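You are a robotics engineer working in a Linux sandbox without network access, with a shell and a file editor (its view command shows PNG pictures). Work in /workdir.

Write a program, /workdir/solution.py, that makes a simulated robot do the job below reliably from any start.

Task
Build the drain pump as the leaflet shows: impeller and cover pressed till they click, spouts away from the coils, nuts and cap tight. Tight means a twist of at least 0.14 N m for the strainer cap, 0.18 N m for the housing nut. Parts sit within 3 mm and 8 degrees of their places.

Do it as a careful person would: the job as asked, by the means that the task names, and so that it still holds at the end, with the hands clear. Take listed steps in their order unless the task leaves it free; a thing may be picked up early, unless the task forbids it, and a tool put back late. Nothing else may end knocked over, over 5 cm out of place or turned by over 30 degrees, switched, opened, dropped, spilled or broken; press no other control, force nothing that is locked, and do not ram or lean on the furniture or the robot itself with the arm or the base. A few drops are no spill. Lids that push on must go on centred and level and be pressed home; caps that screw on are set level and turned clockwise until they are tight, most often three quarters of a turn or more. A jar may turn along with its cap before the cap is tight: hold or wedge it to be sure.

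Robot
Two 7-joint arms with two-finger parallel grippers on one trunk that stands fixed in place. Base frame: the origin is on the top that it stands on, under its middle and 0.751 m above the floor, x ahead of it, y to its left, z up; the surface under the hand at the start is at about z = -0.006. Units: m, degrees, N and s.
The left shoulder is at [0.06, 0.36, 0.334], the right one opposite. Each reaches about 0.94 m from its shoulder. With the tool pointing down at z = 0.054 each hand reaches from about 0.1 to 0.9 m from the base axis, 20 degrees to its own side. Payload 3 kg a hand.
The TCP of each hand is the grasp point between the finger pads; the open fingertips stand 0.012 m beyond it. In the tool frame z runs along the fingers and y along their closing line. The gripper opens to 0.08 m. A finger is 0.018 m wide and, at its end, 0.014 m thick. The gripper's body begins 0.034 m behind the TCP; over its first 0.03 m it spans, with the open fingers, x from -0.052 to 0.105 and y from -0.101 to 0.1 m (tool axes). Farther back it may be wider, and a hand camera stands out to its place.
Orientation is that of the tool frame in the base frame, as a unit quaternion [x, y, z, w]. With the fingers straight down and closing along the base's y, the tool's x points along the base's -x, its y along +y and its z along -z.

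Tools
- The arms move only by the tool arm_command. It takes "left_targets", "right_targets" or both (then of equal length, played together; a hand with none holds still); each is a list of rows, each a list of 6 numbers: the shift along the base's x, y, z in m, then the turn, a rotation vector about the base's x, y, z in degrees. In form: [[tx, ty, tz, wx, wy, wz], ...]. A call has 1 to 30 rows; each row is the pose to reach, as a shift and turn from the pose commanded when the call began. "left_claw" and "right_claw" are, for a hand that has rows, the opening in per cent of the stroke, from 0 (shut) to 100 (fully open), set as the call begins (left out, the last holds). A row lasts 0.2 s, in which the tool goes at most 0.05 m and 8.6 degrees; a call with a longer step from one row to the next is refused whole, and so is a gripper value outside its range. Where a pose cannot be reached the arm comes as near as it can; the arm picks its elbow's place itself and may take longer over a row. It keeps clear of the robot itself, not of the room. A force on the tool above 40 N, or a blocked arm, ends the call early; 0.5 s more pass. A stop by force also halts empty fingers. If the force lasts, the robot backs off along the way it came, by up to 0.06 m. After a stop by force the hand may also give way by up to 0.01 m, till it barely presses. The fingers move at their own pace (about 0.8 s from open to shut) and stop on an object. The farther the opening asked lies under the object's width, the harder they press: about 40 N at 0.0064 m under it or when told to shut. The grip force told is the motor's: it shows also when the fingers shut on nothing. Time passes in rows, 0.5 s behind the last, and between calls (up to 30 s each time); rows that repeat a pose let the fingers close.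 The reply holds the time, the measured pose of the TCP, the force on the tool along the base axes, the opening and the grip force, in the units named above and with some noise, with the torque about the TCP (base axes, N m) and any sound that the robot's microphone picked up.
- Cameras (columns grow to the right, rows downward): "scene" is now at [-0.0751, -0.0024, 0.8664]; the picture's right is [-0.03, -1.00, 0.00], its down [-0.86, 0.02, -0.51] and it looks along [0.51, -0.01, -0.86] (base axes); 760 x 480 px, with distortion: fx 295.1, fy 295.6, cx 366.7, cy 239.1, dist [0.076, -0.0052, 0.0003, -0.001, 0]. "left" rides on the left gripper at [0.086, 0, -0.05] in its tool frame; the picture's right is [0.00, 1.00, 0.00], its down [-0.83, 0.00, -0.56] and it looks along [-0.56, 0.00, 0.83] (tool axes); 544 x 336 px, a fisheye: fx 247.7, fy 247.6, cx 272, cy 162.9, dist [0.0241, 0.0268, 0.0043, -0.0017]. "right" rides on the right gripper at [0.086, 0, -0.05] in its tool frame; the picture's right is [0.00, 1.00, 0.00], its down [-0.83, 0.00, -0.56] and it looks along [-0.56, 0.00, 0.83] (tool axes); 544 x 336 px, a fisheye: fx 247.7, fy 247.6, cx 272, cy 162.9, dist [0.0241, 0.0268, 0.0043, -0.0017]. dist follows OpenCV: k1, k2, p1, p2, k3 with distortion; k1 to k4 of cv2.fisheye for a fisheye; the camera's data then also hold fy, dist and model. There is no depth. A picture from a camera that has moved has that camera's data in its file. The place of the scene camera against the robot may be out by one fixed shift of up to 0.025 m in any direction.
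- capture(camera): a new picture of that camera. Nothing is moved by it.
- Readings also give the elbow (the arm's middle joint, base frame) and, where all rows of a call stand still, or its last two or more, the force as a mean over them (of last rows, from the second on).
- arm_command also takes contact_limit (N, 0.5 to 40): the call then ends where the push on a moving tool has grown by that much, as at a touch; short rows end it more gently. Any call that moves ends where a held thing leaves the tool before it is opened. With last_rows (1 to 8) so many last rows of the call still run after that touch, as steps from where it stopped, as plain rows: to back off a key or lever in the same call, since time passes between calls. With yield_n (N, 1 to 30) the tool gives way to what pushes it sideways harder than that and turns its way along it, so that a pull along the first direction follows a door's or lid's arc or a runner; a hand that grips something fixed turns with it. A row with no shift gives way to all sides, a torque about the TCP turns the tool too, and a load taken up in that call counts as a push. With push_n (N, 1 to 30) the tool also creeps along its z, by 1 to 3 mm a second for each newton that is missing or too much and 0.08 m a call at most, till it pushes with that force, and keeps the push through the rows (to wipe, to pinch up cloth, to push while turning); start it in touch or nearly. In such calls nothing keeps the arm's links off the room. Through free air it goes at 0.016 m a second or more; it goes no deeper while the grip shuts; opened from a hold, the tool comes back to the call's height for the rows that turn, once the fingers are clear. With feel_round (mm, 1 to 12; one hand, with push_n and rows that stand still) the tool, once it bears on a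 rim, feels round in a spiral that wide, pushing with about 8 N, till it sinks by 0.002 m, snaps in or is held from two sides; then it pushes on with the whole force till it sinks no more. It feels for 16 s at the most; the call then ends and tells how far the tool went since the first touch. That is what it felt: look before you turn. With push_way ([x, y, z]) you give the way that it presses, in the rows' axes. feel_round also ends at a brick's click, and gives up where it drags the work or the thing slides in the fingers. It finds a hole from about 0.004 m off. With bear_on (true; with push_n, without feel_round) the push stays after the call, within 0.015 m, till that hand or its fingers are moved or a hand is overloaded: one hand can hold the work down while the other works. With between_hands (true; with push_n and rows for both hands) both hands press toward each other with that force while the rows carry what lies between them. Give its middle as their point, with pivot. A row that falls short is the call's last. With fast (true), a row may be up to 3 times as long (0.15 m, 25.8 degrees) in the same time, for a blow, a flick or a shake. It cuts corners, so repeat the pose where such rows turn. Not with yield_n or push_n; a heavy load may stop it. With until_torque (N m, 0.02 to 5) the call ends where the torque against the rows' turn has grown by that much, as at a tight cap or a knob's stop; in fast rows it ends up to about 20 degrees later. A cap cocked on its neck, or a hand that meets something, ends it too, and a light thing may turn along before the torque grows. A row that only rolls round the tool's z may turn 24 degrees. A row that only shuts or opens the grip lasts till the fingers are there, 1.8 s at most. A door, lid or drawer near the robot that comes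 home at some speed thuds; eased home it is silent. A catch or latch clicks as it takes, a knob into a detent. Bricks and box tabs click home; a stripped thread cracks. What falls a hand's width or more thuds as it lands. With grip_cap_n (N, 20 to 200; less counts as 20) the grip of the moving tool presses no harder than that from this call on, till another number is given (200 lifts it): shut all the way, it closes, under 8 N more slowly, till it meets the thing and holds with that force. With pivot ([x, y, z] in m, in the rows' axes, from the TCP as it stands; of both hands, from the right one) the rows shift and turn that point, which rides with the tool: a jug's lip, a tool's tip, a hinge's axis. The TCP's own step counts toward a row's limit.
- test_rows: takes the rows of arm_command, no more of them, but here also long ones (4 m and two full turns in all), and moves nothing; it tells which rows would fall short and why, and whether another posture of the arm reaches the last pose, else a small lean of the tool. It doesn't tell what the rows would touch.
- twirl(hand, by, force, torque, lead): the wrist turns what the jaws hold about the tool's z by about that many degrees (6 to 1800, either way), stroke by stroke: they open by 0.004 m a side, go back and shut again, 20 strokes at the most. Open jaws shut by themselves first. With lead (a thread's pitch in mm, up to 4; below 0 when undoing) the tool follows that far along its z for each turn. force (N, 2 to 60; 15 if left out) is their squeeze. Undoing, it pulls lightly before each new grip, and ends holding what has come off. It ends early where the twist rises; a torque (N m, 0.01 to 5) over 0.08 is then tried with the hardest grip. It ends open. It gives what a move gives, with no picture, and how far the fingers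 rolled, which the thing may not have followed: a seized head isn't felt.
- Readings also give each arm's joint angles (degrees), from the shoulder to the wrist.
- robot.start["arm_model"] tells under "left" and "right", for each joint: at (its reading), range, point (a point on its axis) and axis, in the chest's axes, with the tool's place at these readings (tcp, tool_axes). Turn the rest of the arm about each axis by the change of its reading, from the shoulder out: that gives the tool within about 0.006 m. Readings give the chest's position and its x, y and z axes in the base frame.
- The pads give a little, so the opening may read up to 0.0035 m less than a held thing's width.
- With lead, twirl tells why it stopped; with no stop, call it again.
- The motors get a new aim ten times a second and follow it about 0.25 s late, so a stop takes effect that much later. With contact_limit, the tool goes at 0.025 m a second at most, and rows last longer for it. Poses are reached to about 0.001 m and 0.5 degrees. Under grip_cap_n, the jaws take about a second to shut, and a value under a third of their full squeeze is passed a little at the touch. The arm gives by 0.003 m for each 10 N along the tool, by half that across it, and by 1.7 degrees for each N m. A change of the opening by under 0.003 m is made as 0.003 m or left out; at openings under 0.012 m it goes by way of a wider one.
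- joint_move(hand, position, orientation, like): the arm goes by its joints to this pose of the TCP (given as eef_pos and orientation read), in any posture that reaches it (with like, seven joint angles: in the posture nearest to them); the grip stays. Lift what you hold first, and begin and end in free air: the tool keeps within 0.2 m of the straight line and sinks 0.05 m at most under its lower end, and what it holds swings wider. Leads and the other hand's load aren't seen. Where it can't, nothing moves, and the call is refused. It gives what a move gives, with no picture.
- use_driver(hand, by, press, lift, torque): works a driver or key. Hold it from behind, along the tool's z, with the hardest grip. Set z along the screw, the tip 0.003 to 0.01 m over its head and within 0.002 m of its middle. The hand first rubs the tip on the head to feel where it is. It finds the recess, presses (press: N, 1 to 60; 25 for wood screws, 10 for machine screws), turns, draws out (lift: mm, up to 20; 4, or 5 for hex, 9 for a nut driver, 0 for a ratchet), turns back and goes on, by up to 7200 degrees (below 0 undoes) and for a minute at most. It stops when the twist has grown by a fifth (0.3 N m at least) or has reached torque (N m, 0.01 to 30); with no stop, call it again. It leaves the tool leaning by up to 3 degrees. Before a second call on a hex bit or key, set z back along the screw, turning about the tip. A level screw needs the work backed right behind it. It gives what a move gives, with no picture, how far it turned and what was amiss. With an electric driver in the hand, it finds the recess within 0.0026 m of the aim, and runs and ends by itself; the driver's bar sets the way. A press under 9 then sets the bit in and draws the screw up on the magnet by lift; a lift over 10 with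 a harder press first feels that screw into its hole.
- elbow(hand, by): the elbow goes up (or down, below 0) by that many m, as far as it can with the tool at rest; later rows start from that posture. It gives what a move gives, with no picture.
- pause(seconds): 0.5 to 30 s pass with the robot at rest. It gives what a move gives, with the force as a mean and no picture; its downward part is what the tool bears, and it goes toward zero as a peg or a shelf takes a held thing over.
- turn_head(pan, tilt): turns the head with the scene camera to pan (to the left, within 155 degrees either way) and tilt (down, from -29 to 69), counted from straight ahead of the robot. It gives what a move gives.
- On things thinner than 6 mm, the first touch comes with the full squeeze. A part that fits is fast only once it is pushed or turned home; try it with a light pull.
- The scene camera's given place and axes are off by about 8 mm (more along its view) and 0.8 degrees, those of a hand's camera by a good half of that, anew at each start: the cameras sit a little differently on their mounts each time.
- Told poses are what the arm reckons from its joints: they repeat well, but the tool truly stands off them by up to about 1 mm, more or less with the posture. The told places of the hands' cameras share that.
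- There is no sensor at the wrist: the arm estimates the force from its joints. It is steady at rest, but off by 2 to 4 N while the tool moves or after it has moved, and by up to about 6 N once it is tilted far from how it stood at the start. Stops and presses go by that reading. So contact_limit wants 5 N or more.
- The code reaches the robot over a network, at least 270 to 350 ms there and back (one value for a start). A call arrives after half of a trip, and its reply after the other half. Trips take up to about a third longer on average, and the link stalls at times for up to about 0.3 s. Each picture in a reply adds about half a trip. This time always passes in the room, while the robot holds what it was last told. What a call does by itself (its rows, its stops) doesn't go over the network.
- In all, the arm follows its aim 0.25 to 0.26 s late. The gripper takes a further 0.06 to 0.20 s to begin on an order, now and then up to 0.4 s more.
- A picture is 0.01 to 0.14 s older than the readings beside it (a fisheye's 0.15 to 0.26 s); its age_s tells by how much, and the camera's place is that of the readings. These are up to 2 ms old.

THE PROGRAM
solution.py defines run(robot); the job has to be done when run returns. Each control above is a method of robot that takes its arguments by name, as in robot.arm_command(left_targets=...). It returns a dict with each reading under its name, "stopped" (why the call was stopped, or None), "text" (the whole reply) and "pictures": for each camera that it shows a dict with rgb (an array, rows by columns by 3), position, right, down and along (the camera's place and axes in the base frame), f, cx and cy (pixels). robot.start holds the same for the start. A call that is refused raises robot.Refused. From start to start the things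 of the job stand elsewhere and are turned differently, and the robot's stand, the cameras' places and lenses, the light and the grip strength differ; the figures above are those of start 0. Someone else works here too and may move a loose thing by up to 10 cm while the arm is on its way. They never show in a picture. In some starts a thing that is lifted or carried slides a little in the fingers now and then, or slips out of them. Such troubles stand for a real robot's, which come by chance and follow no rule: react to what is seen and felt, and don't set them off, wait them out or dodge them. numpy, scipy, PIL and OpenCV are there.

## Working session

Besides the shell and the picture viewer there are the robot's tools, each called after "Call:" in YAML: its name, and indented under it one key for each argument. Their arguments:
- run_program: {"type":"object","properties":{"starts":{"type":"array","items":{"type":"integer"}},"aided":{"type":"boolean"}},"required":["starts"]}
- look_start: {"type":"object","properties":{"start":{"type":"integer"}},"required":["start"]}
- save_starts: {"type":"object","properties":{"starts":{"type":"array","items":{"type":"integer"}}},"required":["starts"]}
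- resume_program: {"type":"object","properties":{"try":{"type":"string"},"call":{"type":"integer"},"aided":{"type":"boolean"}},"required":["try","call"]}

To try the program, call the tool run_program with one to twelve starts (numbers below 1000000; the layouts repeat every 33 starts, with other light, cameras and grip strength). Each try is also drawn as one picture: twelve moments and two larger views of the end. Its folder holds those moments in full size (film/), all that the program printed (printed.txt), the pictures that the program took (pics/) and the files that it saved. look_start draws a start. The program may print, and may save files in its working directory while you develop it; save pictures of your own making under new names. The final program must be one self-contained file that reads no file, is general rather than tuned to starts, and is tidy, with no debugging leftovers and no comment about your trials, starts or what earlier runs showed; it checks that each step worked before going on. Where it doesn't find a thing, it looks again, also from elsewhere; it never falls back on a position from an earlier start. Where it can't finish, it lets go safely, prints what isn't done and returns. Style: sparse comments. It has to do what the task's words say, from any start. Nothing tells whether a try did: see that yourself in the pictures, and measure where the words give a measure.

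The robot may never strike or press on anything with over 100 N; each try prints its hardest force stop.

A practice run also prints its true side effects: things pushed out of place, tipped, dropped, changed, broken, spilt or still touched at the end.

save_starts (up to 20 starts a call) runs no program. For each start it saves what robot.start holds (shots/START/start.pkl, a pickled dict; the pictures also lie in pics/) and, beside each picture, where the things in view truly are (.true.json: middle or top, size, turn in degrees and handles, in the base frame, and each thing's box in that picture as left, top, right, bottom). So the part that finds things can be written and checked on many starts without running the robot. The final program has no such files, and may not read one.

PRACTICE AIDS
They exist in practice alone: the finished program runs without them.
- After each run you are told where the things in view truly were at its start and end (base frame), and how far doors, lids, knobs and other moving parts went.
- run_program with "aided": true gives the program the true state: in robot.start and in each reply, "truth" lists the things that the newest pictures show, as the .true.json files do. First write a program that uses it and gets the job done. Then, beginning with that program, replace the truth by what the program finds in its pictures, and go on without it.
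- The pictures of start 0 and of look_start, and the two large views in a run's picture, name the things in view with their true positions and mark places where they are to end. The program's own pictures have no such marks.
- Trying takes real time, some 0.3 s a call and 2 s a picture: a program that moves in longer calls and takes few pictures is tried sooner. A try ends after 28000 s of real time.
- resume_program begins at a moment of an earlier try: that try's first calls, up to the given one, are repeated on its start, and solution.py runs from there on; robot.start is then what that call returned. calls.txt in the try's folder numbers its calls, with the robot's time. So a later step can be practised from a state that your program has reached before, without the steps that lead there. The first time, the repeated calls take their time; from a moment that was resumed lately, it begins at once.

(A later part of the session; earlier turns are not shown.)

```bash
cd /workdir && cat src/c_shapes.py src/d_models.py src/e_vision.py
```

```text
# ---------------------------------------------------------------- shapes

EDGE_STEP = 2 * MM


class Box:
    """A block between two corners, in mm, with rounded edges."""

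    def __init__(self, low, high, bevel=0.0, pose=np.eye(4), seen=True):
        low, high = np.minimum(low, high) * MM, np.maximum(low, high) * MM
        self.half, self.bevel, self.seen = (high - low) / 2, bevel * MM, seen
        self.pose = pose @ shift(*(low + high) / 2)

    def distance(self, points):
        out = np.abs(apply(inverse(self.pose), points)) - self.half + self.bevel
        return norm(np.maximum(out, 0)) + np.minimum(out.max(-1), 0) - self.bevel

    def creases(self):
        """Rows of point, tangent and the normals of the two faces that meet there."""
        half, axes = self.half - self.bevel, np.eye(3)
        for i, s, t in itertools.product(range(3), (-1, 1), (-1, 1)):
            count = max(2, int(2 * half[i] / EDGE_STEP))
            one, two = s * axes[i - 1], t * axes[i - 2]
            points = np.outer((np.arange(count) + 0.5) / count * 2 - 1, axes[i]) * half + (one + two) * half
            yield np.stack(np.broadcast_arrays(points, axes[i], one, two), axis=1)

    def flanks(self, eye):
        return np.zeros((0, 3, 3))


class Drum:
    """A cylinder or tube about z, in mm, with rounded edges."""

    def __init__(self, radius, low, high, bore=0.0, bevel=0.0, pose=np.eye(4), seen=True):
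        self.radius, self.bore, self.bevel, self.seen = radius * MM, bore * MM, bevel * MM, seen
        self.half = np.array([radius, radius, (high - low) / 2]) * MM
        self.pose = pose @ shift(z=(low + high) / 2 * MM)

    def distance(self, points):
        p = apply(inverse(self.pose), points)
        r = np.hypot(p[..., 0], p[..., 1])
        side = (np.maximum(r - self.radius, self.bore - r) if self.bore else r - self.radius) + self.bevel
        end = np.abs(p[..., 2]) - self.half[2] + self.bevel
        return np.hypot(np.maximum(side, 0), np.maximum(end, 0)) + np.minimum(np.maximum(side, end), 0) - self.bevel

    def creases(self):
        for (radius, out), up in itertools.product(((self.radius, 1), (self.bore, -1)), (-1, 1)):
            if radius:
                a = np.linspace(0, 2 * np.pi, max(16, int(2 * np.pi * radius / EDGE_STEP)), endpoint=False)
                radial = np.c_[np.cos(a), np.sin(a), 0 * a]
                points = radial * (radius - out * self.bevel) + up * (self.half[2] - self.bevel) * Z
                yield np.stack(np.broadcast_arrays(points, np.cross(Z, radial), out * radial, up * Z), axis=1)

    def flanks(self, eye):
        """Rows of point, tangent and normal along the two lines where the wall turns away from the eye."""
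        eye = apply(inverse(self.pose), eye)
        if norm(eye[:2]) < 1.2 * self.radius:
            return np.zeros((0, 3, 3))
        a = np.arctan2(eye[1], eye[0]) + np.arccos(self.radius / norm(eye[:2])) * np.array([-1, 1])
        count = max(1, int(2 * self.half[2] / EDGE_STEP))
        rows = np.zeros((count, 2, 3, 3))
        rows[:, :, 2, 0], rows[:, :, 2, 1], rows[:, :, 1, 2] = np.cos(a), np.sin(a), 1
        rows[:, :, 0] = rows[:, :, 2] * self.radius
        rows[:, :, 0, 2] = ((np.arange(count)[:, None] + 0.5) / count * 2 - 1) * (self.half[2] - self.bevel)
        return carried(self.pose, rows.reshape(-1, 3, 3))


def carried(pose, rows):
    rows = rows @ pose[:3, :3].T
    rows[:, 0] += pose[:3, 3]
    return rows


class Shape:
    """A union of solids that knows its distance field and the edges it shows to an eye."""

    def __init__(self, *solids):
        self.solids = solids
        corners = np.array(list(itertools.product((-1, 1), repeat=3)))
        corners = np.concatenate([apply(s.pose, corners * s.half) for s in solids])
        self.low, self.high = corners.min(0), corners.max(0)
        self.middle, self.reach = (self.low + self.high) / 2, norm(self.high - self.low) / 2

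    def creases(self):
        rows = [(carried(s.pose, r), s) for s in self.solids if s.seen for r in s.creases()]
        bevels = np.concatenate([np.full(len(r), s.bevel) for r, s in rows])[:, None]
        rows = np.concatenate([r for r, _ in rows])
        corner = rows[:, 0] + bevels * (rows[:, 2] + rows[:, 3])
        filled = sum(self.distance(corner + 0.7 * MM * (s * rows[:, 2] + t * rows[:, 3])) < 0
                     for s, t in ((1, 1), (1, -1), (-1, 1)))
        real = (filled == 0) | (filled == 2)
        return rows[real], bevels[real]

    def corners(self):
        """For each solid, points along its edges."""
        rows = [(carried(s.pose, np.concatenate([np.r_[r[::4], r[-1:]] for r in s.creases()])), s) for s in self.solids]
        return [r[:, 0] + 0.7 * s.bevel * (r[:, 2] + r[:, 3]) for r, s in rows]

    def points(self):
        return np.concatenate(self.corners)

    def joined(self, other, pose):
        solids = [copy.copy(solid) for solid in other.solids]
        for solid in solids:
            solid.pose = pose @ solid.pose
        return Shape(*self.solids, *solids)

    def skin(self, step):
        """Points all over the surface, about a step apart."""
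        axes = [np.arange(low - step / 4, high + step, step) for low, high in zip(self.low, self.high)]
        grid = np.stack(np.meshgrid(*axes), axis=-1).reshape(-1, 3)
        grid = grid[np.abs(self.distance(grid)) <= step / 2]
        gaps = self.distance(grid)
        outward = unit(np.stack([self.distance(grid + 1e-6 * axis) - gaps for axis in (X, Y, Z)], axis=1))
        points = np.r_[self.points, grid - gaps[:, None] * outward]
        return points[self.distance(points) > -0.5 * MM]

    def distance(self, points):
        return np.min([s.distance(points) for s in self.solids], axis=0)

    def hides(self, points, eye):
        """Which of the points this shape hides from the eye."""
        way, length = unit(eye - points), norm(eye - points)
        with np.errstate(divide="ignore", invalid="ignore"):
            ends = np.stack([(self.low - points) / way, (self.high - points) / way])
        gone = np.maximum(np.nanmax(ends.min(0), axis=1), MM)
        leave = np.minimum(np.nanmin(ends.max(0), axis=1), length)
        hidden, live = np.zeros(len(points), bool), np.flatnonzero(gone < leave)
        probes = np.arange(6) * 1.5 * MM
        while len(live):
            gaps = self.distance(points[live, None] + (gone[live, None] + probes)[..., None] * way[live, None])
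            hidden[live] = gaps.min(1) < -0.15 * MM
            gone[live] += probes[-1] + np.maximum(gaps[:, -1], 1.5 * MM)
            live = live[~hidden[live] & (gone[live] < leave[live])]
        return hidden

    def edges(self, eye, most):
        """Visible edge points with their tangents and outward normals, and how much each counts."""
        rows, bevels = self.creases
        facing = dot(rows[:, 2:], unit(eye - rows[:, :1]))
        front = facing.max(1) > 0
        rows, bevels, facing = rows[front], bevels[front], facing[front]
        outline = facing.min(1) <= 0
        mix = np.where(outline[:, None], np.abs(facing[:, ::-1]), 1.0)
        normals = unit((rows[:, 2:] * mix[..., None]).sum(1))
        rows = np.stack([rows[:, 0] + bevels * normals, rows[:, 1], normals], axis=1)
        distinct = outline | (facing.min(1) > 0.15)
        flanks = np.concatenate([s.flanks(eye) for s in self.solids if s.seen])
        rows, trust = np.r_[rows[distinct], flanks], np.r_[0.4 + 0.6 * outline[distinct], np.ones(len(flanks))]
        rows, trust = rows[::len(rows) // most + 1], trust[::len(rows) // most + 1] * (len(rows) // most + 1)
        shown = ~self.hides(rows[:, 0], eye)
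        return rows[shown], (trust * norm(np.cross(rows[:, 1], unit(eye - rows[:, 0]))))[shown]


def both_sides(make):
    return [make(s) for s in (-1, 1)]


STUD = 62.0
TERMINAL = -61.0
MOTOR = Shape(
    Box((-80, -75, 0), (80, 50, 6), 1.2),
    Drum(34, 54, 60, bore=17, bevel=1),
    Drum(20.1, 59, 63, bore=17, bevel=0.7),
    Drum(18, 6, 59.5, bore=10.7),
    Box((-16, -72, 6), (16, -50, 44), 0.8),
    Box((-9, TERMINAL - 5, 44), (9, TERMINAL + 5, 54), 1.2),
    Box((-33, -62, 6), (33, -50, 34), seen=False),
    *both_sides(lambda s: Box((25 * s, -13, 54), (74 * s, 13, 60), 1.2)),
    *both_sides(lambda s: Drum(3, 60, 80, bevel=1, pose=shift(s * STUD * MM))),
    *both_sides(lambda s: Drum(6, 6, 54, pose=shift(s * STUD * MM))),
    *both_sides(lambda s: Box((7 * s, -55, 6), (41.5 * s, -25, 39.5), 3)),
    *both_sides(lambda s: Box((17 * s, -25, 6), (32 * s, 20, 35), 0.5)))
ROTOR = Shape(Drum(10, 0, 36, bevel=1), Drum(6, 36, 54, bevel=0.5), Drum(3, 54, 66, bevel=1))
BEARING = Shape(Drum(16, 0, 12, bore=6.8, bevel=1))
IMPELLER = Shape(Drum(20, 0, 2, bevel=0.5), Drum(7, 2, 18, bevel=0.7),
                 *[Box((-19.2, -1, 2), (19.2, 1, 13), pose=turn(Z, a)) for a in (0, 60, 120)])
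SEAL = Shape(Drum(26, 0, 9, bore=21.3, bevel=1))
STRAINER = Shape(Drum(18.4, 0, 30, bore=15.8, bevel=1), Drum(17, 0, 2, seen=False), Drum(6, 2, 50, bevel=0.5))
STRAINER_STEM = Shape(Drum(6, 26, 50, bevel=0.5))
CAP = Shape(Drum(28.3, 0, 29, bore=25.3, bevel=1), Drum(25.4, 13, 28, bore=12.3), Drum(12.4, 26, 28), Drum(27, 27, 29))
NUT = Shape(Drum(12.95, 5, 20.85, bore=3.5, bevel=1.55), Drum(5.6, 6, 21.65, bore=3.3),
            Drum(8.45, 0, 6, bore=3.3, bevel=0.35))
COVER = Shape(Box((-13, -9, 0), (13, 9, 18), 0.3))
HOUSING = Shape(
    Drum(30, 0, 41, bevel=0.5),
    Drum(24, 41, 78, bore=19, bevel=0.5),
    Drum(10.8, 22, 57, bore=8, bevel=0.8, pose=shift(z=53 * MM) @ turn(X, -90)),
    Drum(9, 22, 63, bore=5.6, bevel=0.8, pose=shift(9.7 * MM, 0, 22 * MM) @ turn(Z, -12) @ turn(X, -90)),
    *both_sides(lambda s: Box((25 * s, -12, 0), (58 * s, 12, 6), 0.5)),
    *both_sides(lambda s: Box((66 * s, -12, 0), (74 * s, 12, 6), 0.5)),
    *[Box((56 * s, 4 * t, 0), (68 * s, 12 * t, 6), 0.5) for s in (-1, 1) for t in (-1, 1)],
    *both_sides(lambda s: Drum(8, 0, 6, bore=3.6, pose=shift(s * STUD * MM))))
BOARD_HEIGHT = 8 * MM
ROTOR_BOARD = Shape(Box((-120, -95, 0), (120, 95, 8), 0.8), Drum(15.6, 8, 20, bore=11, pose=shift(0.07, -0.05)))
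HOUSING_BOARD = Shape(Box((-120, -100, 0), (120, 100, 8), 0.8))
LEAFLET = Shape(Box((-2, -222, -5), (2, 222, 308), pose=turn(Y, 29.8)), Box((135, -222, 0), (192, 222, 200)))
UNSEEN = Shape(Box((450, -700, 0), (900, 700, 280)))
MAST = Shape(Drum(55, -10, 90), Box((-100, -36, 80), (50, 36, 125)), Box((-50, -22, 0), (25, 22, 800)),
             Box((-160, -70, 760), (30, 70, 950)))
MAST_GUARD = Shape(*MAST.solids, Box((-1000, -5, 0), (0, 5, 1300)))
ARM_FOOT = Shape(Drum(75, -10, 50), Drum(62, 0, 300), Box((-155, -95, -10), (10, 95, 40)),
                 Box((-140, -65, 0), (0, 65, 110)))
ARM_FOOT_GUARD = Shape(*ARM_FOOT.solids, Drum(92, -100, 175, bevel=35))
FOOT_PLATE = Shape(Box((-160, -97, -10), (97, 97, 0)))
HAND = Shape(Box((-19.5, -101, -66), (19.5, 101, -34), 4),
             Box((-25, -100, -105), (25, 100, -56), 8),
             Box((-52, -18, -88), (-19, 18, -49)),
             Box((-38, -52, -88), (-19, 52, -43)),
             Box((-14, -22, -14), (14, 22, 14), pose=shift(0.099, 0, -0.069) @ turn(Y, -34)),
             Box((20, -8, -100), (85, 8, -72)),
             Box((-25, -95, -150), (25, 95, -100), 15))
PAD_HALF, PAD_TIP = 8.8, 11.5


@functools.lru_cache(maxsize=None)
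def fingers(gap_mm):
    g = gap_mm / 2
    return Shape(*both_sides(lambda s: Box((-PAD_HALF, s * g, -6), (PAD_HALF, s * (g + 14.5), PAD_TIP))),
                 *both_sides(lambda s: Box((-9, s * (g + 10), -16), (9, s * (g + 21), -6))),
                 *both_sides(lambda s: Box((-10, s * (g + 17), -36), (10, s * (g + 27), -15))))


# ---------------------------------------------------------------- pictures

def camera_pose(picture):
    pose = shift(*picture["position"])
    pose[:3, :3] = Rotation.from_matrix(np.c_[picture["right"], picture["down"], picture["along"]]).as_matrix()
    return pose


def sample(image, pixels):
    flat = np.asarray(pixels, np.float32).reshape(-1, pixels.shape[-2], 2)
    values = cv2.remap(image, flat, None, cv2.INTER_LINEAR, borderMode=cv2.BORDER_REPLICATE)
    return values.reshape(pixels.shape[:-1] + image.shape[2:])


class Camera:
    """A hand's fisheye: its lens, its place on the hand as told, and its place as measured."""

    def __init__(self, picture, told):
        self.focal = np.array([picture["f"], picture["fy"]])
        self.centre = np.array([picture["cx"], picture["cy"]])
        self.dist = np.r_[picture["dist"][::-1], 1.0]
        self.size = np.array(picture["rgb"].shape[1::-1])
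        self.told = self.mount = told

    def pixels(self, points):
        r = np.hypot(points[..., 0], points[..., 1]) + 1e-12
        theta = np.arctan2(r, points[..., 2])
        return (theta * np.polyval(self.dist, theta ** 2) / r)[..., None] * points[..., :2] * self.focal + self.centre

    def rays(self, pixels):
        flat = (np.asarray(pixels, float) - self.centre) / self.focal
        theta = r = norm(flat) + 1e-12
        for _ in range(8):
            theta = r / np.polyval(self.dist, theta ** 2)
        return np.concatenate([flat * (np.sin(theta) / r)[..., None], np.cos(theta)[..., None]], axis=-1)

    def covers(self, pixels):
        inside = (pixels > 4).all(-1) & (pixels < self.size - (5, 45)).all(-1)
        return inside & (norm(pixels - self.centre) < FIELD * self.focal[0])


class View:
    """One picture of a hand camera."""

    def __init__(self, camera, picture, gap, load=None):
        self.camera = camera
        self.in_hand = [(fingers(round(gap / MM)), np.eye(4))] + ([(load.part.shape, load.pose)] if load else [])
        self.told = camera_pose(picture)
        self.image = cv2.GaussianBlur(picture["rgb"].astype(np.float32), (0, 0), 0.6)

    @property
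    def tool(self):
        return self.told @ inverse(self.camera.told)

    @property
    def pose(self):
        return self.tool @ self.camera.mount

    def grain(self):
        channels = self.image @ CONTRAST
        return oriented(channels, edge_level(cv2.blur(channels[..., 0], (7, 7))))

    def pixels(self, points):
        return self.camera.pixels(apply(inverse(self.pose), points))

    def screens(self, others, sought=None):
        """All that may hide something in this view, as pairs of shape and pose."""
        return [(shape, self.tool @ pose) for shape, pose in self.in_hand if shape is not sought] + list(others)

    def openness(self, others):
        """For each pixel, 0 on the hand, on what stands up from the table and at the border, and 1 well clear."""
        mask = np.zeros(self.image.shape[:2], np.uint8)
        cv2.circle(mask, self.camera.centre.astype(int), int(FIELD * self.camera.focal[0]), 1, -1)
        mask[FINGER_ROW:] = mask[0] = mask[:, [0, -1]] = 0
        fade = np.minimum(cv2.distanceTransform(mask, cv2.DIST_L2, 3) / 30, 1)
        for corners in outlines(self.screens(others), flat=False):
            points = apply(inverse(self.pose), corners)
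            points = points[unit(points)[:, 2] > -0.3]
            if len(points):
                cv2.fillConvexPoly(mask, cv2.convexHull(self.camera.pixels(points).astype(np.int32)), 0)
        return fade * np.minimum(cv2.distanceTransform(mask, cv2.DIST_L2, 3) / 6, 1)


def is_flat(corners):
    size = np.ptp(corners, axis=0)
    return size[2] < 0.011 and norm(size) > 0.3


def outlines(things, flat):
    solids = [apply(pose, corners) for shape, pose in things for corners in shape.corners]
    return [corners for corners in solids if is_flat(corners) == flat]


class Sight:
    """The edges that a shape should show in a view, and where the picture has them."""

    def __init__(self, view, shape, pose, others=(), most=2000):
        self.view = view
        eye = view.pose[:3, 3]
        rows, trust = shape.edges(apply(inverse(pose), eye), most)
        points = apply(pose, rows[:, 0])
        shown = view.camera.covers(view.pixels(points))
        line = np.linspace(apply(pose, shape.middle), eye, 12)
        for other, place in view.screens(others, shape):
            if norm(line - apply(place, other.middle)).min() < shape.reach + other.reach + 0.01:
                shown &= ~other.hides(apply(inverse(place), points), apply(inverse(place), eye))
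        self.rows, self.trust = rows[shown], trust[shown]

    def project(self, pose):
        rows = carried(inverse(self.view.pose) @ pose, self.rows)
        rows[:, 1:] = rows[:, :1] + 0.1 * MM * rows[:, 1:]
        at, ahead, out = self.view.camera.pixels(rows).transpose(1, 0, 2)
        across = unit(ahead - at)[:, ::-1] * (1, -1)
        return at, across * np.where(dot(across, out - at) < 0, -1, 1)[:, None]

    def measure(self, pose, spread, search=0):
        """Finds the nearest clear edge across each model edge, within about twice the spread in pixels.

        With search, the whole outline is first moved by up to that many pixels to where it fits best.
        """
        at, self.across = self.project(pose)
        if not len(at):
            self.found, self.offset, self.weight = at, np.zeros(0), np.zeros(0)
            return
        if search:
            moves = np.mgrid[-search:search + 1, -search:search + 1].reshape(2, -1).T
            grain = sample(self.view.grain, moves[:, None] + at)
            fits = grain.reshape(len(moves), -1) @ (doubled(self.across) * self.trust[:, None]).ravel()
            at = at + moves[np.argmax(fits * (1 - 0.15 * dot(moves, moves) / search ** 2))]
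        steps = np.arange(-int(4 * spread) - 3, int(4 * spread) + 4) * 0.5
        line = at[:, None] + steps[:, None] * self.across[:, None]
        along = (self.across[:, ::-1] * (1, -1))[:, None]
        profile = sum(sample(self.view.image, line + k * along) for k in (-1, 0, 1)) / 3
        slope = norm((profile[:, 2:] - profile[:, :-2]) @ CONTRAST)
        slope /= edge_level(profile.mean((1, 2)))[:, None]
        before, middle, after = slope[:, :-2], slope[:, 1:-1], slope[:, 2:]
        peaks = (middle >= before) & (middle > after)
        merit = peaks * middle / (1 + 0.15 * middle) * np.exp(-0.5 * (steps[2:-2] / spread) ** 2)
        top = np.arange(len(at)), merit.argmax(1)
        bend = np.maximum(2 * middle - before - after, 1e-6)[top]
        self.offset = steps[2:-2][top[1]] + np.clip(0.25 * (after - before)[top] / bend, -0.25, 0.25)
        self.weight = peaks[top] * middle[top] ** 2 / (1 + middle[top] ** 2)
        self.found = at + self.offset[:, None] * self.across

    def misfit(self, pose):
        return dot(self.view.pixels(apply(pose, self.rows[:, 0])) - self.found, self.across)

    def support(self):
        return self.weight * np.exp(-0.5 * (self.offset / 0.8) ** 2)


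CONTRAST = np.array([[0.33, 1.0, 0.4], [0.34, -1.0, 0.4], [0.33, 0.0, -0.8]], np.float32)
FIELD, FINGER_ROW = 1.08, 228
POSE_UNITS = np.array([MM, MM, MM, 1, 1, 1])


def edge_level(brightness):
    """The slope, in grey levels per pixel, from which on an edge counts."""
    return 1.2 + 0.02 * brightness


def oriented(channels, level):
    """For each pixel, how clear an edge it lies on, with twice the angle of the edge's normal."""
    gx, gy = (cv2.Sobel(channels, cv2.CV_32F, k, 1 - k, scale=1 / 8) for k in (1, 0))
    xx, yy, xy = dot(gx, gx), dot(gy, gy), dot(gx, gy)
    return np.stack([xx - yy, 2 * xy], axis=-1) / (xx + yy + 2 * level ** 2)[..., None]


def doubled(normals):
    x, y = normals[..., 0], normals[..., 1]
    return np.stack([x * x - y * y, 2 * x * y], axis=-1).astype(np.float32)


def adjust(scenery, doubt, search=0):
    """Fits parameters to the edges in the pictures.

    scenery maps the parameters to a list of (view, shape, pose, occluders); doubt is how far each may be off.
    Returns the parameters and the sights.
    """
    doubt = np.asarray(doubt, float)
    x = np.zeros(len(doubt))
    for k, spread in enumerate((3, 2, 2, 1.5, 1, 1, 1)):
        items = scenery(x)
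        if k % 3 == 0 or k == 1 and search:
            sights = [Sight(*item) for item in items]
        for sight, item in zip(sights, items):
            sight.measure(item[2], spread, 0 if k else search)

        def misfit(values):
            return np.concatenate([sight.misfit(item[2]) for sight, item in zip(sights, scenery(values))])

        errors = misfit(x)
        slopes = np.stack([(misfit(x + 0.01 * e) - errors) / 0.01 for e in np.eye(len(x))], axis=1)
        clarity, step = np.concatenate([s.weight * s.trust for s in sights]), 0 * x
        for width in np.geomspace(0.6 * spread + (0 if k else search), 0.6 * spread, 4):
            weights = clarity / (1 + ((errors + slopes @ step) / width) ** 2) ** 2
            normal = slopes.T @ (weights[:, None] * slopes) + np.diag(doubt ** -2)
            step = -np.linalg.solve(normal, slopes.T @ (weights * errors) + x / doubt ** 2)
        x = x + step
    for sight, item in zip(sights, scenery(x)):
        sight.measure(item[2], 1.0)
    return x, sights


def support(sights):
    """The share of the expected edges that the pictures show."""
    weights = np.concatenate([s.trust for s in sights])
    return float(np.concatenate([s.support() for s in sights]) @ weights / (weights.sum() + 5))
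```

```bash
cd /workdir && cat src/g_arm.py
```

```text
# ---------------------------------------------------------------- moving an arm

class Trouble(Exception):
    """A step did not go as planned and may be tried anew."""


def capsule(link, start, end, radius):
    count = int(norm(np.subtract(end, start)) / 35) + 2
    return [(link, *p * MM, radius * MM) for p in np.linspace(start, end, count)]


BALLS = np.array(
    capsule(1, (0, 0, -65), (0, 0, 65), 62) + capsule(2, (0, 0, -240), (0, 0, -70), 62)
    + capsule(3, (0, 0, -55), (0, 0, 55), 58) + capsule(4, (0, 0, -320), (0, 0, -210), 58)
    + capsule(4, (0, 60, -180), (0, 85, 0), 42) + capsule(5, (0, 0, -60), (0, 0, 10), 52)
    + capsule(5, (30, 0, 0), (50, 0, 0), 50) + capsule(6, (0, 0, -42), (0, 0, 80), 45))
BALL_LINKS = BALLS[:, 0].astype(int)
HAND_SKIN = HAND.skin(16 * MM)
HAND_HULL = HAND_SKIN[np.unique((HAND_SKIN @ (np.mgrid[-2:3, -2:3, -2:3].reshape(3, -1))).argmax(0))]
FAR = 0.04
NO_WAY = np.inf, None
TRAVEL_ROOM = 18 * MM
SIDE_ON = 0.42
FULL_OPENING = 0.08
RAISED = np.array([0, -15, 0, 130, 0, 60, 0.0])
PARKED = np.array([-125, -22, 33, 142, 11, 69, 0.0])
SURVEY = [(0.27, 90, 25), (0.27, 50, 25), (0.28, 10, 25), (0.52, 20, 5), (0.52, -15, 5), (0.52, -45, 5),
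          (0.28, -25, 25), (0.28, -62, 25)]
JOINT_SWEEP = np.array([0.5, 0.5, 0.5, 0.4, 0.25, 0.25, 0.14])


def joint_line(a, b):
    return np.linspace(a, b, int(np.abs(b - a) @ JOINT_SWEEP) + 3)


@functools.lru_cache(maxsize=None)
def finger_skin(gap_mm):
    return fingers(gap_mm).skin(9 * MM)


def shape_gap(shape, pose, points, radii, hull):
    """For each set of balls, given with the corners of a box round it, its least distance to a shape, or FAR."""
    least, centre = np.full(len(points), FAR), apply(pose, shape.middle)
    near = np.flatnonzero(norm(np.clip(centre, *hull) - centre) < shape.reach + radii.max() + FAR)
    if not len(near):
        return least
    local = apply(inverse(pose), points[near])
    rows, columns = np.nonzero(norm(np.clip(local, shape.low, shape.high) - local) < radii + FAR)
    if len(rows):
        np.minimum.at(least, near[rows], shape.distance(local[rows, columns]) - radii[columns])
    return least


class Arm:
    """One arm: its readings, its room among the known things, and its moves."""

    def __init__(self, cell, side):
        self.cell, self.side = cell, side
        start = cell.robot.start
        self.chain = Chain(start, side)
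        picture = start["pictures"][side]
        self.camera = Camera(picture, inverse(self.pose) @ camera_pose(picture))
        self.aim, self.load, self.trail, self.random = self.pose, None, [self.posture], np.random.default_rng(0)

    def reading(self, name):
        return np.array(self.cell.readings[f"{self.side}_{name}"], float)

    @property
    def pose(self):
        pose = shift(*self.reading("eef_pos"))
        pose[:3, :3] = Rotation.from_quat(self.reading("orientation")).as_matrix()
        return pose

    @property
    def posture(self):
        return self.reading("joint angles")

    @property
    def gap(self):
        return float(self.reading("finger_gap"))

    @property
    def other(self):
        return next(arm for arm in self.cell.arms if arm is not self)

    @property
    def parked(self):
        return np.abs(self.posture - PARKED).max() < 8

    def balls(self, frames):
        links, centres = frames[:, BALL_LINKS], BALLS[:, 1:4] * (1, self.chain.signs[0], 1)
        return np.einsum("nbij,bj->nbi", links[..., :3, :3], centres) + links[..., :3, 3]

    def hand_room(self, poses, gap, load=None, ignore=()):
        """Room round the hand, and a load in it, at each tool pose."""
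        poses = np.reshape(poses, (-1, 4, 4))
        points = np.r_[HAND_SKIN, finger_skin(round(gap / MM))]
        if load:
            points = np.r_[points, apply(load.pose, load.part.shape.points)]
        radii = np.where(np.arange(len(points)) < len(HAND_SKIN), 3 * MM, 0)
        return self.cell.room(points @ poses[:, :3, :3].transpose(0, 2, 1) + poses[:, None, :3, 3], radii, ignore)

    def link_room(self, postures, other=PARKED):
        """Room between the arm and the things, the other arm and itself, beyond what each needs."""
        frames = self.chain.frames(postures)
        balls, radii = self.balls(frames), BALLS[:, 4]
        hand = HAND_HULL @ frames[:, 7, :3, :3].transpose(0, 2, 1) + frames[:, 7, None, :3, 3]
        whole, whole_radii = np.concatenate([balls, hand], axis=1), np.r_[radii, np.zeros(hand.shape[1])]
        outer = np.r_[BALL_LINKS >= 4, np.ones(hand.shape[1], bool)]
        wrist, upper = np.r_[BALL_LINKS >= 5, np.ones(hand.shape[1], bool)], BALL_LINKS <= 2
        hull, other = (whole.min(1), whole.max(1)), self.other.chain.frames(other)
        others = np.r_[self.other.balls(other)[0], apply(other[0, 7], [[0, 0, -0.06]])]
        rooms = [self.cell.room(balls, radii + 0.012, self.cell.body),
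                 shape_gap(MAST_GUARD, np.eye(4), whole, whole_radii + 0.02, hull),
                 (cdist(whole.reshape(-1, 3), others).reshape(len(whole), -1, len(others))
                  - whole_radii[:, None] - np.r_[radii, 0.12]).min((1, 2)) - 0.03,
                 (norm(whole[:, wrist, None] - balls[:, None, upper])
                  - whole_radii[wrist, None] - radii[upper]).min((1, 2)) - 0.015]
        for foot in (shift(*arm.chain.shoulder[:2]) for arm in self.cell.arms):
            rooms.append(shape_gap(ARM_FOOT_GUARD, foot, whole[:, outer], whole_radii[outer] + 0.015, hull))
        return np.min(rooms, axis=0) - self.cell.caution

    def strain(self, postures):
        """How awkward postures are: near a joint's end, twisted, or with the wrist or elbow stretched out."""
        q = np.atleast_2d(postures)
        return ((4 / self.chain.slack(q)).sum(1) + (q[:, 2] / 60) ** 2 + 0.6 * (q[:, 4] / 90) ** 2
                + 9 * (q[:, 3] > 158) * (np.abs(q[:, 4]) > 45)
                + (np.maximum(20 - q[:, 5], 0) / 12) ** 2 + (np.maximum(55 - q[:, 3], 0) / 15) ** 2)

    def reach(self, pose):
        """The least strained free posture for a tool pose, or None."""
        postures = self.chain.postures(pose)
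        strains = self.strain(postures)
        order = [i for i in np.argsort(strains) if strains[i] < 8 + 4 * self.cell.setbacks]
        for batch in (order[:1], order[1:40:4]):
            if batch:
                free = np.flatnonzero(self.link_room(postures[batch]) > 0)
                if len(free):
                    return postures[batch[free[0]]]
        return None

    def access(self, pose, away, gap, ignore=()):
        """The cost of a straight move to a tool pose from some way off, and the posture to begin it in."""
        if apply(pose, HAND_HULL)[:, 2].min() < self.cell.table + 3 * MM:
            return NO_WAY
        path = [shift(*step) @ pose for step in np.linspace(0, away, 4)]
        room, reserve = self.hand_room(path, gap, ignore=ignore).min(), 0 if self.load else 1.5 * MM
        posture = self.reach(pose) if room > reserve - 0.7 * MM else None
        track = [] if posture is None else self.chain.follow(posture, path)
        if len(track) < len(path) or self.link_room(track).min() < reserve:
            return NO_WAY
        cost = self.strain(track).max() + max(1.5 - room / (4 * MM), 0) + abs(posture[6]) / 400
        return cost + self.cell.setbacks * self.random.random(), track[-1]

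    def span(self, posture, poses):
        """How many of a row of tool poses the arm can pass through freely."""
        track = self.chain.follow(posture, poses)
        free = (self.link_room(track) > 0) & (self.chain.slack(track)[:, 6] > 8) if len(track) else []
        return int(np.argmin(np.r_[free, False]))

    def advance(self, a, b, need):
        """How far, as a share, the joints can move evenly from one posture toward another."""
        line, (hand_room, link_room, ceiling) = joint_line(a, b), need
        for first in range(1, len(line), 12):
            part = line[first:first + 12]
            tools = self.chain.frames(part)[:, 7]
            blocked = (self.hand_room(tools, self.gap, self.load) < hand_room) | (tools[:, 2, 3] > ceiling)
            blocked |= self.link_room(part, self.other.posture) < link_room
            if blocked.any():
                return max(first + blocked.argmax() - 3, 0) / (len(line) - 1)
        return 1

    def margins(self, ends):
        """The room to keep round the hand and the links between two postures, and the height to stay under."""
        tools = self.chain.frames(ends)[:, 7]
        room = self.hand_room(tools, self.gap, self.load).min()
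        return (min(TRAVEL_ROOM, 0.7 * room - MM, room - MM),
                min(self.link_room(ends, self.other.posture).min(), 0) - 3 * MM,
                max(*tools[:, 2, 3], 0.22) + 0.08 * (1 + self.cell.setbacks) if self.load else np.inf)

    def route(self, ends, need):
        """Postures between which the joints can move evenly without touching anything."""
        if self.advance(*ends, need) == 1:
            return list(ends)
        for height in (0.11, 0.16, 0.21, 0.27):
            path = [ends[0], *(self.levelled(posture, height) for posture in ends), ends[1]]
            if all(self.advance(path[k], path[k + 1], need) == 1 for k in (1, 0, 2)):
                return self.straightened(path, need)
        return self.straightened(self.detour(ends, need), need)

    def levelled(self, posture, least, most=np.inf):
        """A posture with its tool raised or lowered into a range of heights."""
        tool = self.chain.tool(posture)
        rise = np.clip(tool[2, 3], least, most) - tool[2, 3]
        track = self.chain.follow(posture, [shift(z=z) @ tool for z in np.linspace(0, rise, 5)])
        return track[-1] if len(track) else posture

    def waypoints(self, ends):
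        """Postures to try for a detour: raised ones that keep a load as low as may be, and those the arm came by."""
        for k in range(200):
            share = np.clip(self.random.uniform(-0.3, 1.3), 0, 1)
            via = self.random.normal(RAISED, np.array([1, 1, 0.7, 1, 1, 1.5, 2]) * min(2 + k / 3, 20))
            via[[0, 6]] += (ends[0] + (ends[1] - ends[0]) * share)[[0, 6]]
            via = np.clip(via, self.chain.low + 4, self.chain.high - 4)
            yield self.levelled(via, 0, 0.15 + 0.003 * k) if self.load else via
            if k == 10:
                yield from np.repeat(self.trail[:-12:-1], 2, axis=0)

    def detour(self, ends, need):
        """A free path between two postures, by RRT-Connect."""
        trees = [ends[:1]], [ends[1:]]
        for k, via in enumerate(self.waypoints(ends)):
            halves = []
            for tree in trees[::1 - 2 * (k % 2)]:
                branch = min(tree, key=lambda path: np.abs(path[-1] - via) @ JOINT_SWEEP)
                gone = self.advance(branch[-1], via, need)
                if not gone:
                    break
                via = branch[-1] + (via - branch[-1]) * gone
                tree.append(np.vstack([branch, via]))
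                halves.append(gone)
            if halves[1:] == [1]:
                return np.vstack([trees[0][-1], trees[1][-1][-2::-1]])
        raise Trouble("no free way for the arm")

    def straightened(self, path, need):
        if len(path) == 1:
            return list(path)
        skip = next(k for k in range(len(path) - 1, 0, -1) if k == 1 or self.advance(path[0], path[k], need) == 1)
        return [path[0]] + self.straightened(path[skip:], need)

    def travel(self, goal):
        if goal is not PARKED and not self.other.parked:
            self.other.travel(PARKED)
        for _ in range(6):
            ends = np.array([self.posture, goal])
            need = self.margins(ends)
            if self.walk(self.route(ends, need), (need[0] - abs(need[0]) / 4, need[1] - 5 * MM, np.inf)):
                return
        raise Trouble("the arm strays from its way")

    def walk(self, path, need):
        """Follows a path; gives up where the elbow has gone its own way and the next leg is no longer free."""
        for a, b in zip(path, path[1:]):
            legs = np.linspace(a, b, int(np.abs(b - a)[:4].max() / 75) + 2)
            for start, end in zip(legs, legs[1:]):
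                if np.abs(self.posture - start).max() > 1.5 and self.advance(self.posture, end, need) < 1:
                    return False
                self.trail.append(self.posture)
                self.swing_to(end)
        return True

    def swing_to(self, posture):
        """Moves by the joints, or, close to the robot's own body, along the same tool path in rows."""
        line, pose = joint_line(self.posture, posture), self.chain.tool(posture)
        if np.abs(posture - line[0]).max() < 0.3:
            return
        try:
            if self.link_room(line, self.other.posture).min() < 20 * MM:
                raise Trouble("too close for a joint move")
            reply = self.cell.call("joint_move", hand=self.side, position=pose[:3, 3].tolist(), like=posture.tolist(),
                                   orientation=Rotation.from_matrix(pose[:3, :3]).as_quat().tolist())
            self.aim = self.pose if reply["stopped"] else pose
        except Trouble:
            reply = self.trace(self.chain.frames(np.linspace(line[0], posture, 4 * len(line)))[:, 7])
        if reply["stopped"] or norm(difference(self.pose, pose)[:3]) > 5 * MM:
            raise Trouble(f"the arm did not arrive: {reply['stopped']}")

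    def trace(self, path):
        poses = [path[0]]
        for pose in path[1:-1]:
            step = difference(poses[-1], pose)
            if norm(step[:3]) > 0.03 or norm(step[3:]) > 5.5:
                poses.append(pose)
        poses.append(path[-1])
        for first in range(0, len(poses), 20):
            steps = [difference(self.aim, pose).tolist() for pose in poses[first:first + 20]]
            if "fall short" in self.cell.call("test_rows", **{f"{self.side}_targets": steps})["text"]:
                self.balk()
            reply = self.rows(steps)
            if reply["stopped"]:
                break
        return reply

    def rows(self, steps, gap=None, **options):
        if gap is not None:
            options[f"{self.side}_claw"] = float(np.clip(100 * gap / FULL_OPENING, 0, 100))
        options[f"{self.side}_targets"] = np.round(steps, 6).tolist()
        reply = self.cell.call("arm_command", **options)
        self.aim = stepped(self.aim, np.array(steps[-1]))
        short = "out of reach" in reply["text"] and norm(difference(self.aim, self.pose) / POSE_UNITS) > 2
        if short or reply["stopped"] or "push_n" in options:
            self.aim = self.pose
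        if short:
            self.balk()
        return reply

    def balk(self):
        self.cell.caution = min(self.cell.caution + 4 * MM, 16 * MM)
        raise Trouble("the arm cannot go that way")

    def glide(self, goal, stride=0.02, rest=0, **options):
        """Moves the tool straight to a pose, a stride to a row."""
        step = difference(self.aim, goal)
        count = int(np.clip(np.ceil(max(norm(step[:3]) / stride, norm(step[3:]) / 7)), 1, 30 - rest))
        return self.rows([step * min(1, (k + 1) / count) for k in range(count + rest)], **options)

    def grip(self, gap, **options):
        return self.rows(np.zeros((1, 6)), gap, **options)

    def holds(self):
        return self.gap > self.load.width - 5 * MM

    def back_off(self):
        """Rises till the hand and its load are clear of the things round them."""
        for _ in range(5):
            if self.hand_room(self.pose, self.gap, self.load)[0] < TRAVEL_ROOM:
                self.glide(shift(z=0.015) @ self.pose, 0.005, contact_limit=10)

    def facing(self, target, distance, yaw, lean):
        """The tool pose from which the camera has a point well clear of the fingers."""
        pose = hand_pose(yaw, lean)
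        return placed(pose, target - apply(pose @ self.camera.mount, distance * unit((0, -0.15, 1))))

    def go(self, pose):
        posture = self.reach(pose)
        if posture is None:
            raise Trouble("the place is out of reach")
        self.travel(posture)

    def survey(self, offset):
        """Pictures of this arm's side of the table."""
        views = []
        for radius, bearing, lean in SURVEY:
            yaw = (bearing + offset) * np.sign(self.chain.shoulder[1])
            target = self.chain.shoulder * (1, 1, 0) + radius * turn(Z, yaw)[:3, 0]
            with contextlib.suppress(Trouble):
                self.go(self.facing(target, 0.38 / np.cos(np.radians(25 - lean)), yaw, lean))
                views.append(self.look())
        return views

    def stations(self, target, distance, side):
        """Free postures from which the camera sees a point."""
        bearing = heading(target - self.chain.shoulder)
        poses = np.array([self.facing(target, distance, bearing + yaw, lean)
                          for yaw in range(0, 360, 24) for lean in (-12, 5, 25, 45, 60)])
        rooms, eyes = self.hand_room(poses, self.gap, self.load), (poses @ self.camera.mount)[:, :3, 3]
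        postures = [self.reach(pose) for pose, room, eye in zip(poses, rooms, eyes) if room > 0.02
                    and (side is None or unit(eye - target) @ side > SIDE_ON) and self.cell.in_view(target, eye)]
        return np.array([q for q in postures if q is not None and self.strain(q)[0] < 4]).reshape(-1, 7)

    def look_round(self, target, distance, count, turning=0.0, side=None):
        """Pictures of a point from directions well apart; with turning, also with the hand turned well apart."""
        postures, views = self.stations(target, distance, side), []
        if not len(postures):
            return views
        tools = self.chain.frames(postures)[:, 7]
        marks = np.c_[unit((tools @ self.camera.mount)[:, :3, 3] - target),
                      turning * tools[:, :3, 2], turning / 2 * tools[:, :3, 0]]
        apart = np.full(len(postures), 0.65 + turning)
        for _ in range(min(count, len(postures))):
            effort = 0.08 * self.strain(postures) + np.abs(postures - self.posture) @ JOINT_SWEEP / 300
            best = np.argmax(apart - effort)
            with contextlib.suppress(Trouble):
                self.travel(postures[best])
                views.append(self.look())
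            apart = np.minimum(apart, norm(marks - marks[best]))
            apart[best] = -np.inf
        return views

    def look(self):
        picture = self.cell.call("capture", camera=self.side)["pictures"][self.side]
        return View(self.camera, picture, self.gap, self.load)
```

```bash
cd /workdir && cat dev/replay.py dev/why2.py dev/wrap.py dev/res.sh dev/build.sh dev/ed.py
```

```text
exec(open('/workdir/dev/load.py').read())
_w = open('/workdir/dev/wrap.py').read(); exec(_w[:_w.index('main = run')])
np.set_printoptions(precision=2, suppress=True, linewidth=200)
class Rec:
    def __init__(s, name): s.d = rec(name); s.calls = s.d['calls']; s.n0 = s.d['n0'] * (s.d['n0'] > 1)
    def call(s, n): return s.calls[n - 1 - s.n0]
    def caps(s, a=0, b=9999): return [i + 1 + s.n0 for i, c in enumerate(s.calls) if c[0] == 'capture' and a <= i + 1 + s.n0 <= b]
    def at(s, n):
        s.F = Fitter(types.SimpleNamespace(start=s.d['start'])); s.c = D.cell = s.F.cell
        s.P = {k.split()[-1] + ('2' if 'second' in k else ''): p for k, p in restore(s.F, s.call(n)[3], s.d['mosaic']).items()}
        s.arm = s.c.arms[s.call(n)[1]['camera'] == 'right']
        return s
    def view(s, n):
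        _, a, r, st = s.call(n); h = a['camera']; k = int(h == 'right'); p = dict(r['pictures'][h]); p['rgb'] = cv2.imdecode(p['rgb'], 1); l = st['loads'][k]
        return View(s.c.arms[k].camera, p, st['readings'][h + '_finger_gap'], l and Load(next(q for q in s.P.values() if q.name == l[0]), *(l[1:] + (None,))[:4]))
__name__ = 'y'
exec(open('/workdir/dev/why.py').read())
def at(nm, n, key):
    R = Rec(nm); caps = R.caps(0, n)[-3:]; R.at(caps[-1]); p = R.P[key]; V = [R.view(k) for k in caps]
    R.F.scout.look_at = lambda *a, **k: V[:]; R.F.scout.inspect(p, p.pose)
    return R, p
if len(sys.argv) > 3:
    R, p = at(sys.argv[1], int(sys.argv[2]), sys.argv[3]); why(R.F, p)
# ---- dev only
import pickle, time, types, traceback, sys, os
np.set_printoptions(precision=2, suppress=True, linewidth=200)
KEY={'rotor':'magnet rotor','bearing':'brass bearing','impeller':'white impeller','seal':'red pump seal','housing':'pump housing','nut':'housing nut','strainer':'blue strainer','cap':'strainer cap','cover':'yellow terminal cover'}
def true_pose(t):
    n = t['name']; T = shift(*t['centre']) @ turn(Z, t['yaw'] + (90 if 'board' in n or 'leaf' in n else 0)) @ shift(z=-t['size'][2] / 2)
    return T @ shift(y={'pump motor': .0125, 'pump housing': -.017}.get(n, 0))
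D = types.SimpleNamespace(n=0, calls=[], truth={}, depth=0, log=None, cell=None, ck={}, t0=time.time())
def log(*a):
    print(f"{D.n:4d} {D.cell.readings['time']:6.0f}s", '  ' * D.depth, *a, file=D.log, flush=True)
def note_truth(r):
    for t in r.get('truth') or []:
        k = t['name']
        if 'nut' in k:
            same = [u for u in r['truth'] if u['name'] == k]; old = D.truth.get(k, [])
            keep = [o for o in old if all(norm(np.subtract(o['centre'], u['centre'])) > .003 for u in same)]
            D.truth[k] = (same + keep)[:4]
        else: D.truth[k] = [t]
def terr(part, pose):
    ts = D.truth.get(KEY[part.name.split()[-1]])
    if not ts or pose is None: return ''
    m = apply(pose, part.shape.middle); t = min(ts, key=lambda t: norm(m - t['centre']))
    if part.shape is HOUSING: m = apply(pose, [0, .017, .039])
    return f"err {(m - t['centre']) / MM} tilt {tilt(pose):.1f}/{t['tilt']} yaw {heading(pose[:3, 0]):.1f}/{t['yaw']}"
def perr():
    ts = D.truth.get('pump motor')
    if not ts or D.cell.pump.pose is None: return ''
    return f"pump err {(difference(true_pose(ts[0]), D.cell.pump.pose) / POSE_UNITS)[[0, 1, 2, 5]]}"
def onpump(part):
    ts, m = D.truth.get(KEY[part.name.split()[-1]]), D.truth.get('pump motor')
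    if not ts or not m: return ''
    M = true_pose(m[0]); t = min(ts, key=lambda t: norm(apply(M, np.r_[part.place, part.home] * MM) - t['centre']))
    c = apply(inverse(M), t['centre']) / MM - np.r_[part.place, part.shape.middle[2] / MM] - (0, 17 * (part.shape is HOUSING), 0)
    return f"TRUE on pump {c} home {part.home} tilt {t['tilt']} yaw {wrap(t['yaw'] - m[0]['yaw']):.1f}"
def state(F):
    c = F.cell; m = F.scout.mosaic
    return dict(n=D.n, table=c.table, headroom=c.headroom, pump=c.pump.pose, leaflet=(c.leaflet.shape is LEAFLET, c.leaflet.pose), boards=[(b.shape is ROTOR_BOARD, b.pose) for b in c.boards],
                loose={p.name: (p.pose, p.place) for p in c.loose}, fitted={p.name: (p.pose, p.place) for p in c.fitted}, mounts=[a.camera.mount for a in c.arms], snaps=c.clicked,
                loads=[a.load and (a.load.part.name, a.load.pose, a.load.width, a.load.seen, a.load.origin) for a in c.arms], truth=dict(D.truth),
                readings={k: v for k, v in c.readings.items() if k not in ('pictures', 'arm_model', 'truth', 'text')})
def restore(F, s, mosaic=None):
    c = F.cell; D.n = s['n']; D.truth = dict(s['truth']); c.table, c.headroom, c.pump.pose, c.clicked = s['table'], s['headroom'], s['pump'], s['snaps']; c.readings.update(s['readings'])
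    c.leaflet = Thing(LEAFLET if s['leaflet'][0] else UNSEEN, s['leaflet'][1]); c.boards = [Thing(ROTOR_BOARD if r else HOUSING_BOARD, p) for r, p in s['boards']]
    parts = {p.name: p for p in c.loose}
    for p in list(c.loose):
        if p.name in s['fitted']:
            p.pose, p.place = s['fitted'][p.name]; c.pump.shape = c.pump.shape.joined(p.shape, p.seats(p.place, p.home)[0]); c.loose.remove(p); c.fitted.append(p)
        else: p.pose, p.place = s['loose'][p.name]
    for a, m, l in zip(c.arms, s['mounts'], s['loads']): a.camera.mount = m; a.load = l and Load(parts[l[0]], *(l[1:] + (None,))[:4])
    if mosaic:
        m = F.scout.mosaic = Mosaic.__new__(Mosaic); m.__dict__.update(mosaic)
    return parts
def traced(cls, name, after=None, before=None):
    if not hasattr(cls, name): return
    f = getattr(cls, name)
    def g(self, *a, **k):
        if before: log(name, before(self, *a))
        D.depth += 1; t = time.time()
        try: r = f(self, *a, **k)
        except Trouble as e:
            D.depth -= 1; log(name, 'TROUBLE', e); raise
        D.depth -= 1
        if after: log(name, '->', after(self, r, *a), f'[{time.time() - t:.0f}]')
        return r
    setattr(cls, name, g)
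def instrument():
    raw = Cell.call
    def call(self, control, **a):
        D.cell = self; D.n += 1
        try: r = raw(self, control, **a)
        except Trouble as e:
            D.calls.append((control, a, str(e), None)); log('REFUSED', str(e)[:200]); raise
        note_truth(r); keep = {k: v for k, v in r.items() if k != 'pictures'}
        if control == 'capture':
            p = dict(r['pictures'][a['camera']]); p['rgb'] = cv2.imencode('.png', p['rgb'])[1]; keep['pictures'] = {a['camera']: p}
        D.calls.append((control, a, keep, state(D.F) if control == 'capture' else None))
        heard = [l for l in r['text'].splitlines() if 'heard' in l or 'out of reach' in l or 'felt' in l]
        if control == 'arm_command':
            h = 'left' if 'left_targets' in a else 'right'; P = np.array(r[h + '_eef_pos'])
            if self.pump.pose is not None and norm((P - self.pump.pose[:3, 3])[:2]) < .09: P = apply(inverse(self.pump.pose), P)
            o = {k: (round(v, 1) if isinstance(v, float) else v) for k, v in a.items() if 'targets' not in k and k != 'push_way'}
            log('.', h[0], len(a[h + '_targets']), np.array(a[h + '_targets'][-1]) / POSE_UNITS, o, 'at', P / MM, 'F', r[h + '_wrist_force'], 'Tz', r[h + '_ft_torque'][2], 'gap', r[h + '_finger_gap'], r[h + '_gripper_force'], r['stopped'] or '', *heard)
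        elif r.get('stopped') or heard: log('.', control, r['stopped'], *heard)
        return r
    Cell.call = call
    traced(Scout, 'explore', lambda s, r: '\n' + '\n'.join(f'      {p.name} {"NONE" if p.pose is None else terr(p, p.pose)}' for p in s.cell.loose))
    traced(Scout, 'find_pump', lambda s, r, v: f'{r} {perr()}')
    traced(Scout, 'calibrate', lambda s, r, a, v: f'{a.side} {r} {difference(a.camera.told, a.camera.mount) / POSE_UNITS} {perr()}')
    traced(Scout, 'recognise', lambda s, r, p, v, *a: f'{p.name} {len(v)} {r[0]:.2f} {terr(p, r[1])}')
    traced(Scout, 'inspect', lambda s, r, p, *a: f'{r} {terr(p, p.pose)}')
    traced(Scout, 'follow_pump', lambda s, r, v: f'{len(v)} {perr()}')
    traced(Scout, 'survey', None, lambda s, o: o)
    traced(Planner, 'next_move', lambda s, r: f'{r[0].arm.side} cost {r[0].cost:.1f} lean {180 - tilt(r[0].grasp):.0f} {"direct" if r[1] is None else "STAGED"}')
    traced(Fitter, 'take', lambda s, r, p, k: terr(p, k.arm.pose @ k.arm.load.pose), lambda s, p, k: '')
    traced(Fitter, 'see_load', lambda s, r, arm, view, *a: f'{r[0]:.2f} {terr(arm.load.part, view.tool @ r[1])}')
    traced(Fitter, 'check_load', lambda s, r, arm: terr(arm.load.part, r.tool @ arm.load.pose))
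    for n in ('insert', 'set_down', 'recover', 'press', 'screw', 'let_go', 'hover', 'nudge'): traced(Fitter, n, None, lambda *a: '')
    traced(Fitter, 'sink', lambda s, r, *a: f'{r / MM:.1f}')
    traced(Fitter, 'review', lambda s, r, p, *a: f'{r if r is None else round(r, 1)} {terr(p, p.pose)} {onpump(p)}')
    def ck(s, p):
        D.ck[p.name] = state(s); return '======== ' + p.name
    traced(Fitter, 'install', lambda s, r, p: f'DONE {p.name} {onpump(p)}', ck)
    g = globals(); rf = g['refine']
    def refine_(views, shape, *a, **k):
        r = rf(views, shape, *a, **k)
        if sys._getframe(1).f_code.co_name not in ('identify', '<genexpr>'): log('refine', sys._getframe(1).f_code.co_name, f'{r[0]:.2f}')
        return r
    g['refine'] = refine_
    init = Fitter.__init__
    def init_(self, robot):
        init(self, robot); D.F = self; D.cell = self.cell; D.start = dict(robot.start); note_truth(robot.start)
    Fitter.__init__ = init_
def resumed(robot, path, name):
    d = pickle.load(open(f'/workdir/runs/{path}/rec.pkl', 'rb'))
    F = Fitter(types.SimpleNamespace(start=d['start'])); F.cell.robot = robot
    return F, restore(F, d['ck'][name], d['mosaic'])
main = run
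def run(robot):
    watchdog(LIMIT); D.log = open('log.txt', 'w'); instrument()
    try: main(robot)
    except BaseException:
        traceback.print_exc(file=D.log); print(traceback.format_exc()[-400:])
    finally:
        signal.alarm(0); log('END', f'{time.time() - D.t0:.0f}'); m = D.F.scout.mosaic
        pickle.dump(dict(start=D.start, calls=D.calls, ck=D.ck, n0=D.n - len(D.calls), mosaic=m and dict(points=m.points.astype(np.float32), top=m.top, seen=m.seen)), open('rec.pkl', 'wb'))
LIMIT = 7000
_walk = Arm.walk
def walk_(self, *a):
    r = _walk(self, *a)
    if not r: log('REPLAN', self.side, self.posture)
    return r
Arm.walk = walk_
#!/bin/sh
# usage: res.sh 033_start113 261 count
cat > /tmp/res.py <<F
def main(robot):
    d = pickle.load(open('/workdir/runs/$1/rec.pkl', 'rb'))
    F = Fitter(types.SimpleNamespace(start=d['start'])); F.cell.robot = robot
    restore(F, d['calls'][$2 - 1 - d['n0'] * (d['n0'] > 1)][3], d['mosaic'])
    for a in F.cell.arms: a.aim = a.pose
    for part in list(F.cell.loose)[:${3:-1}]: F.install(part)
F
/workdir/dev/build.sh dev/wrap.py /tmp/res.py
#!/bin/sh
cd /workdir; cat src/*.py dev/dog.py "$@" > solution.py; python3 -m py_compile solution.py && wc -l solution.py
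def sub(p, *pairs):
    s = open(p).read()
    for a, b in zip(pairs[::2], pairs[1::2]):
        assert s.count(a) == 1, (p, a[:60], s.count(a))
        s = s.replace(a, b)
    open(p, 'w').write(s)
def block(p, start, end, new):
    s = open(p).read(); assert s.count(start) == 1, (p, start, s.count(start))
    i = s.index(start); j = s.index(end, i + 1) if end else len(s)
    open(p, 'w').write(s[:i] + new + s[j:])
```

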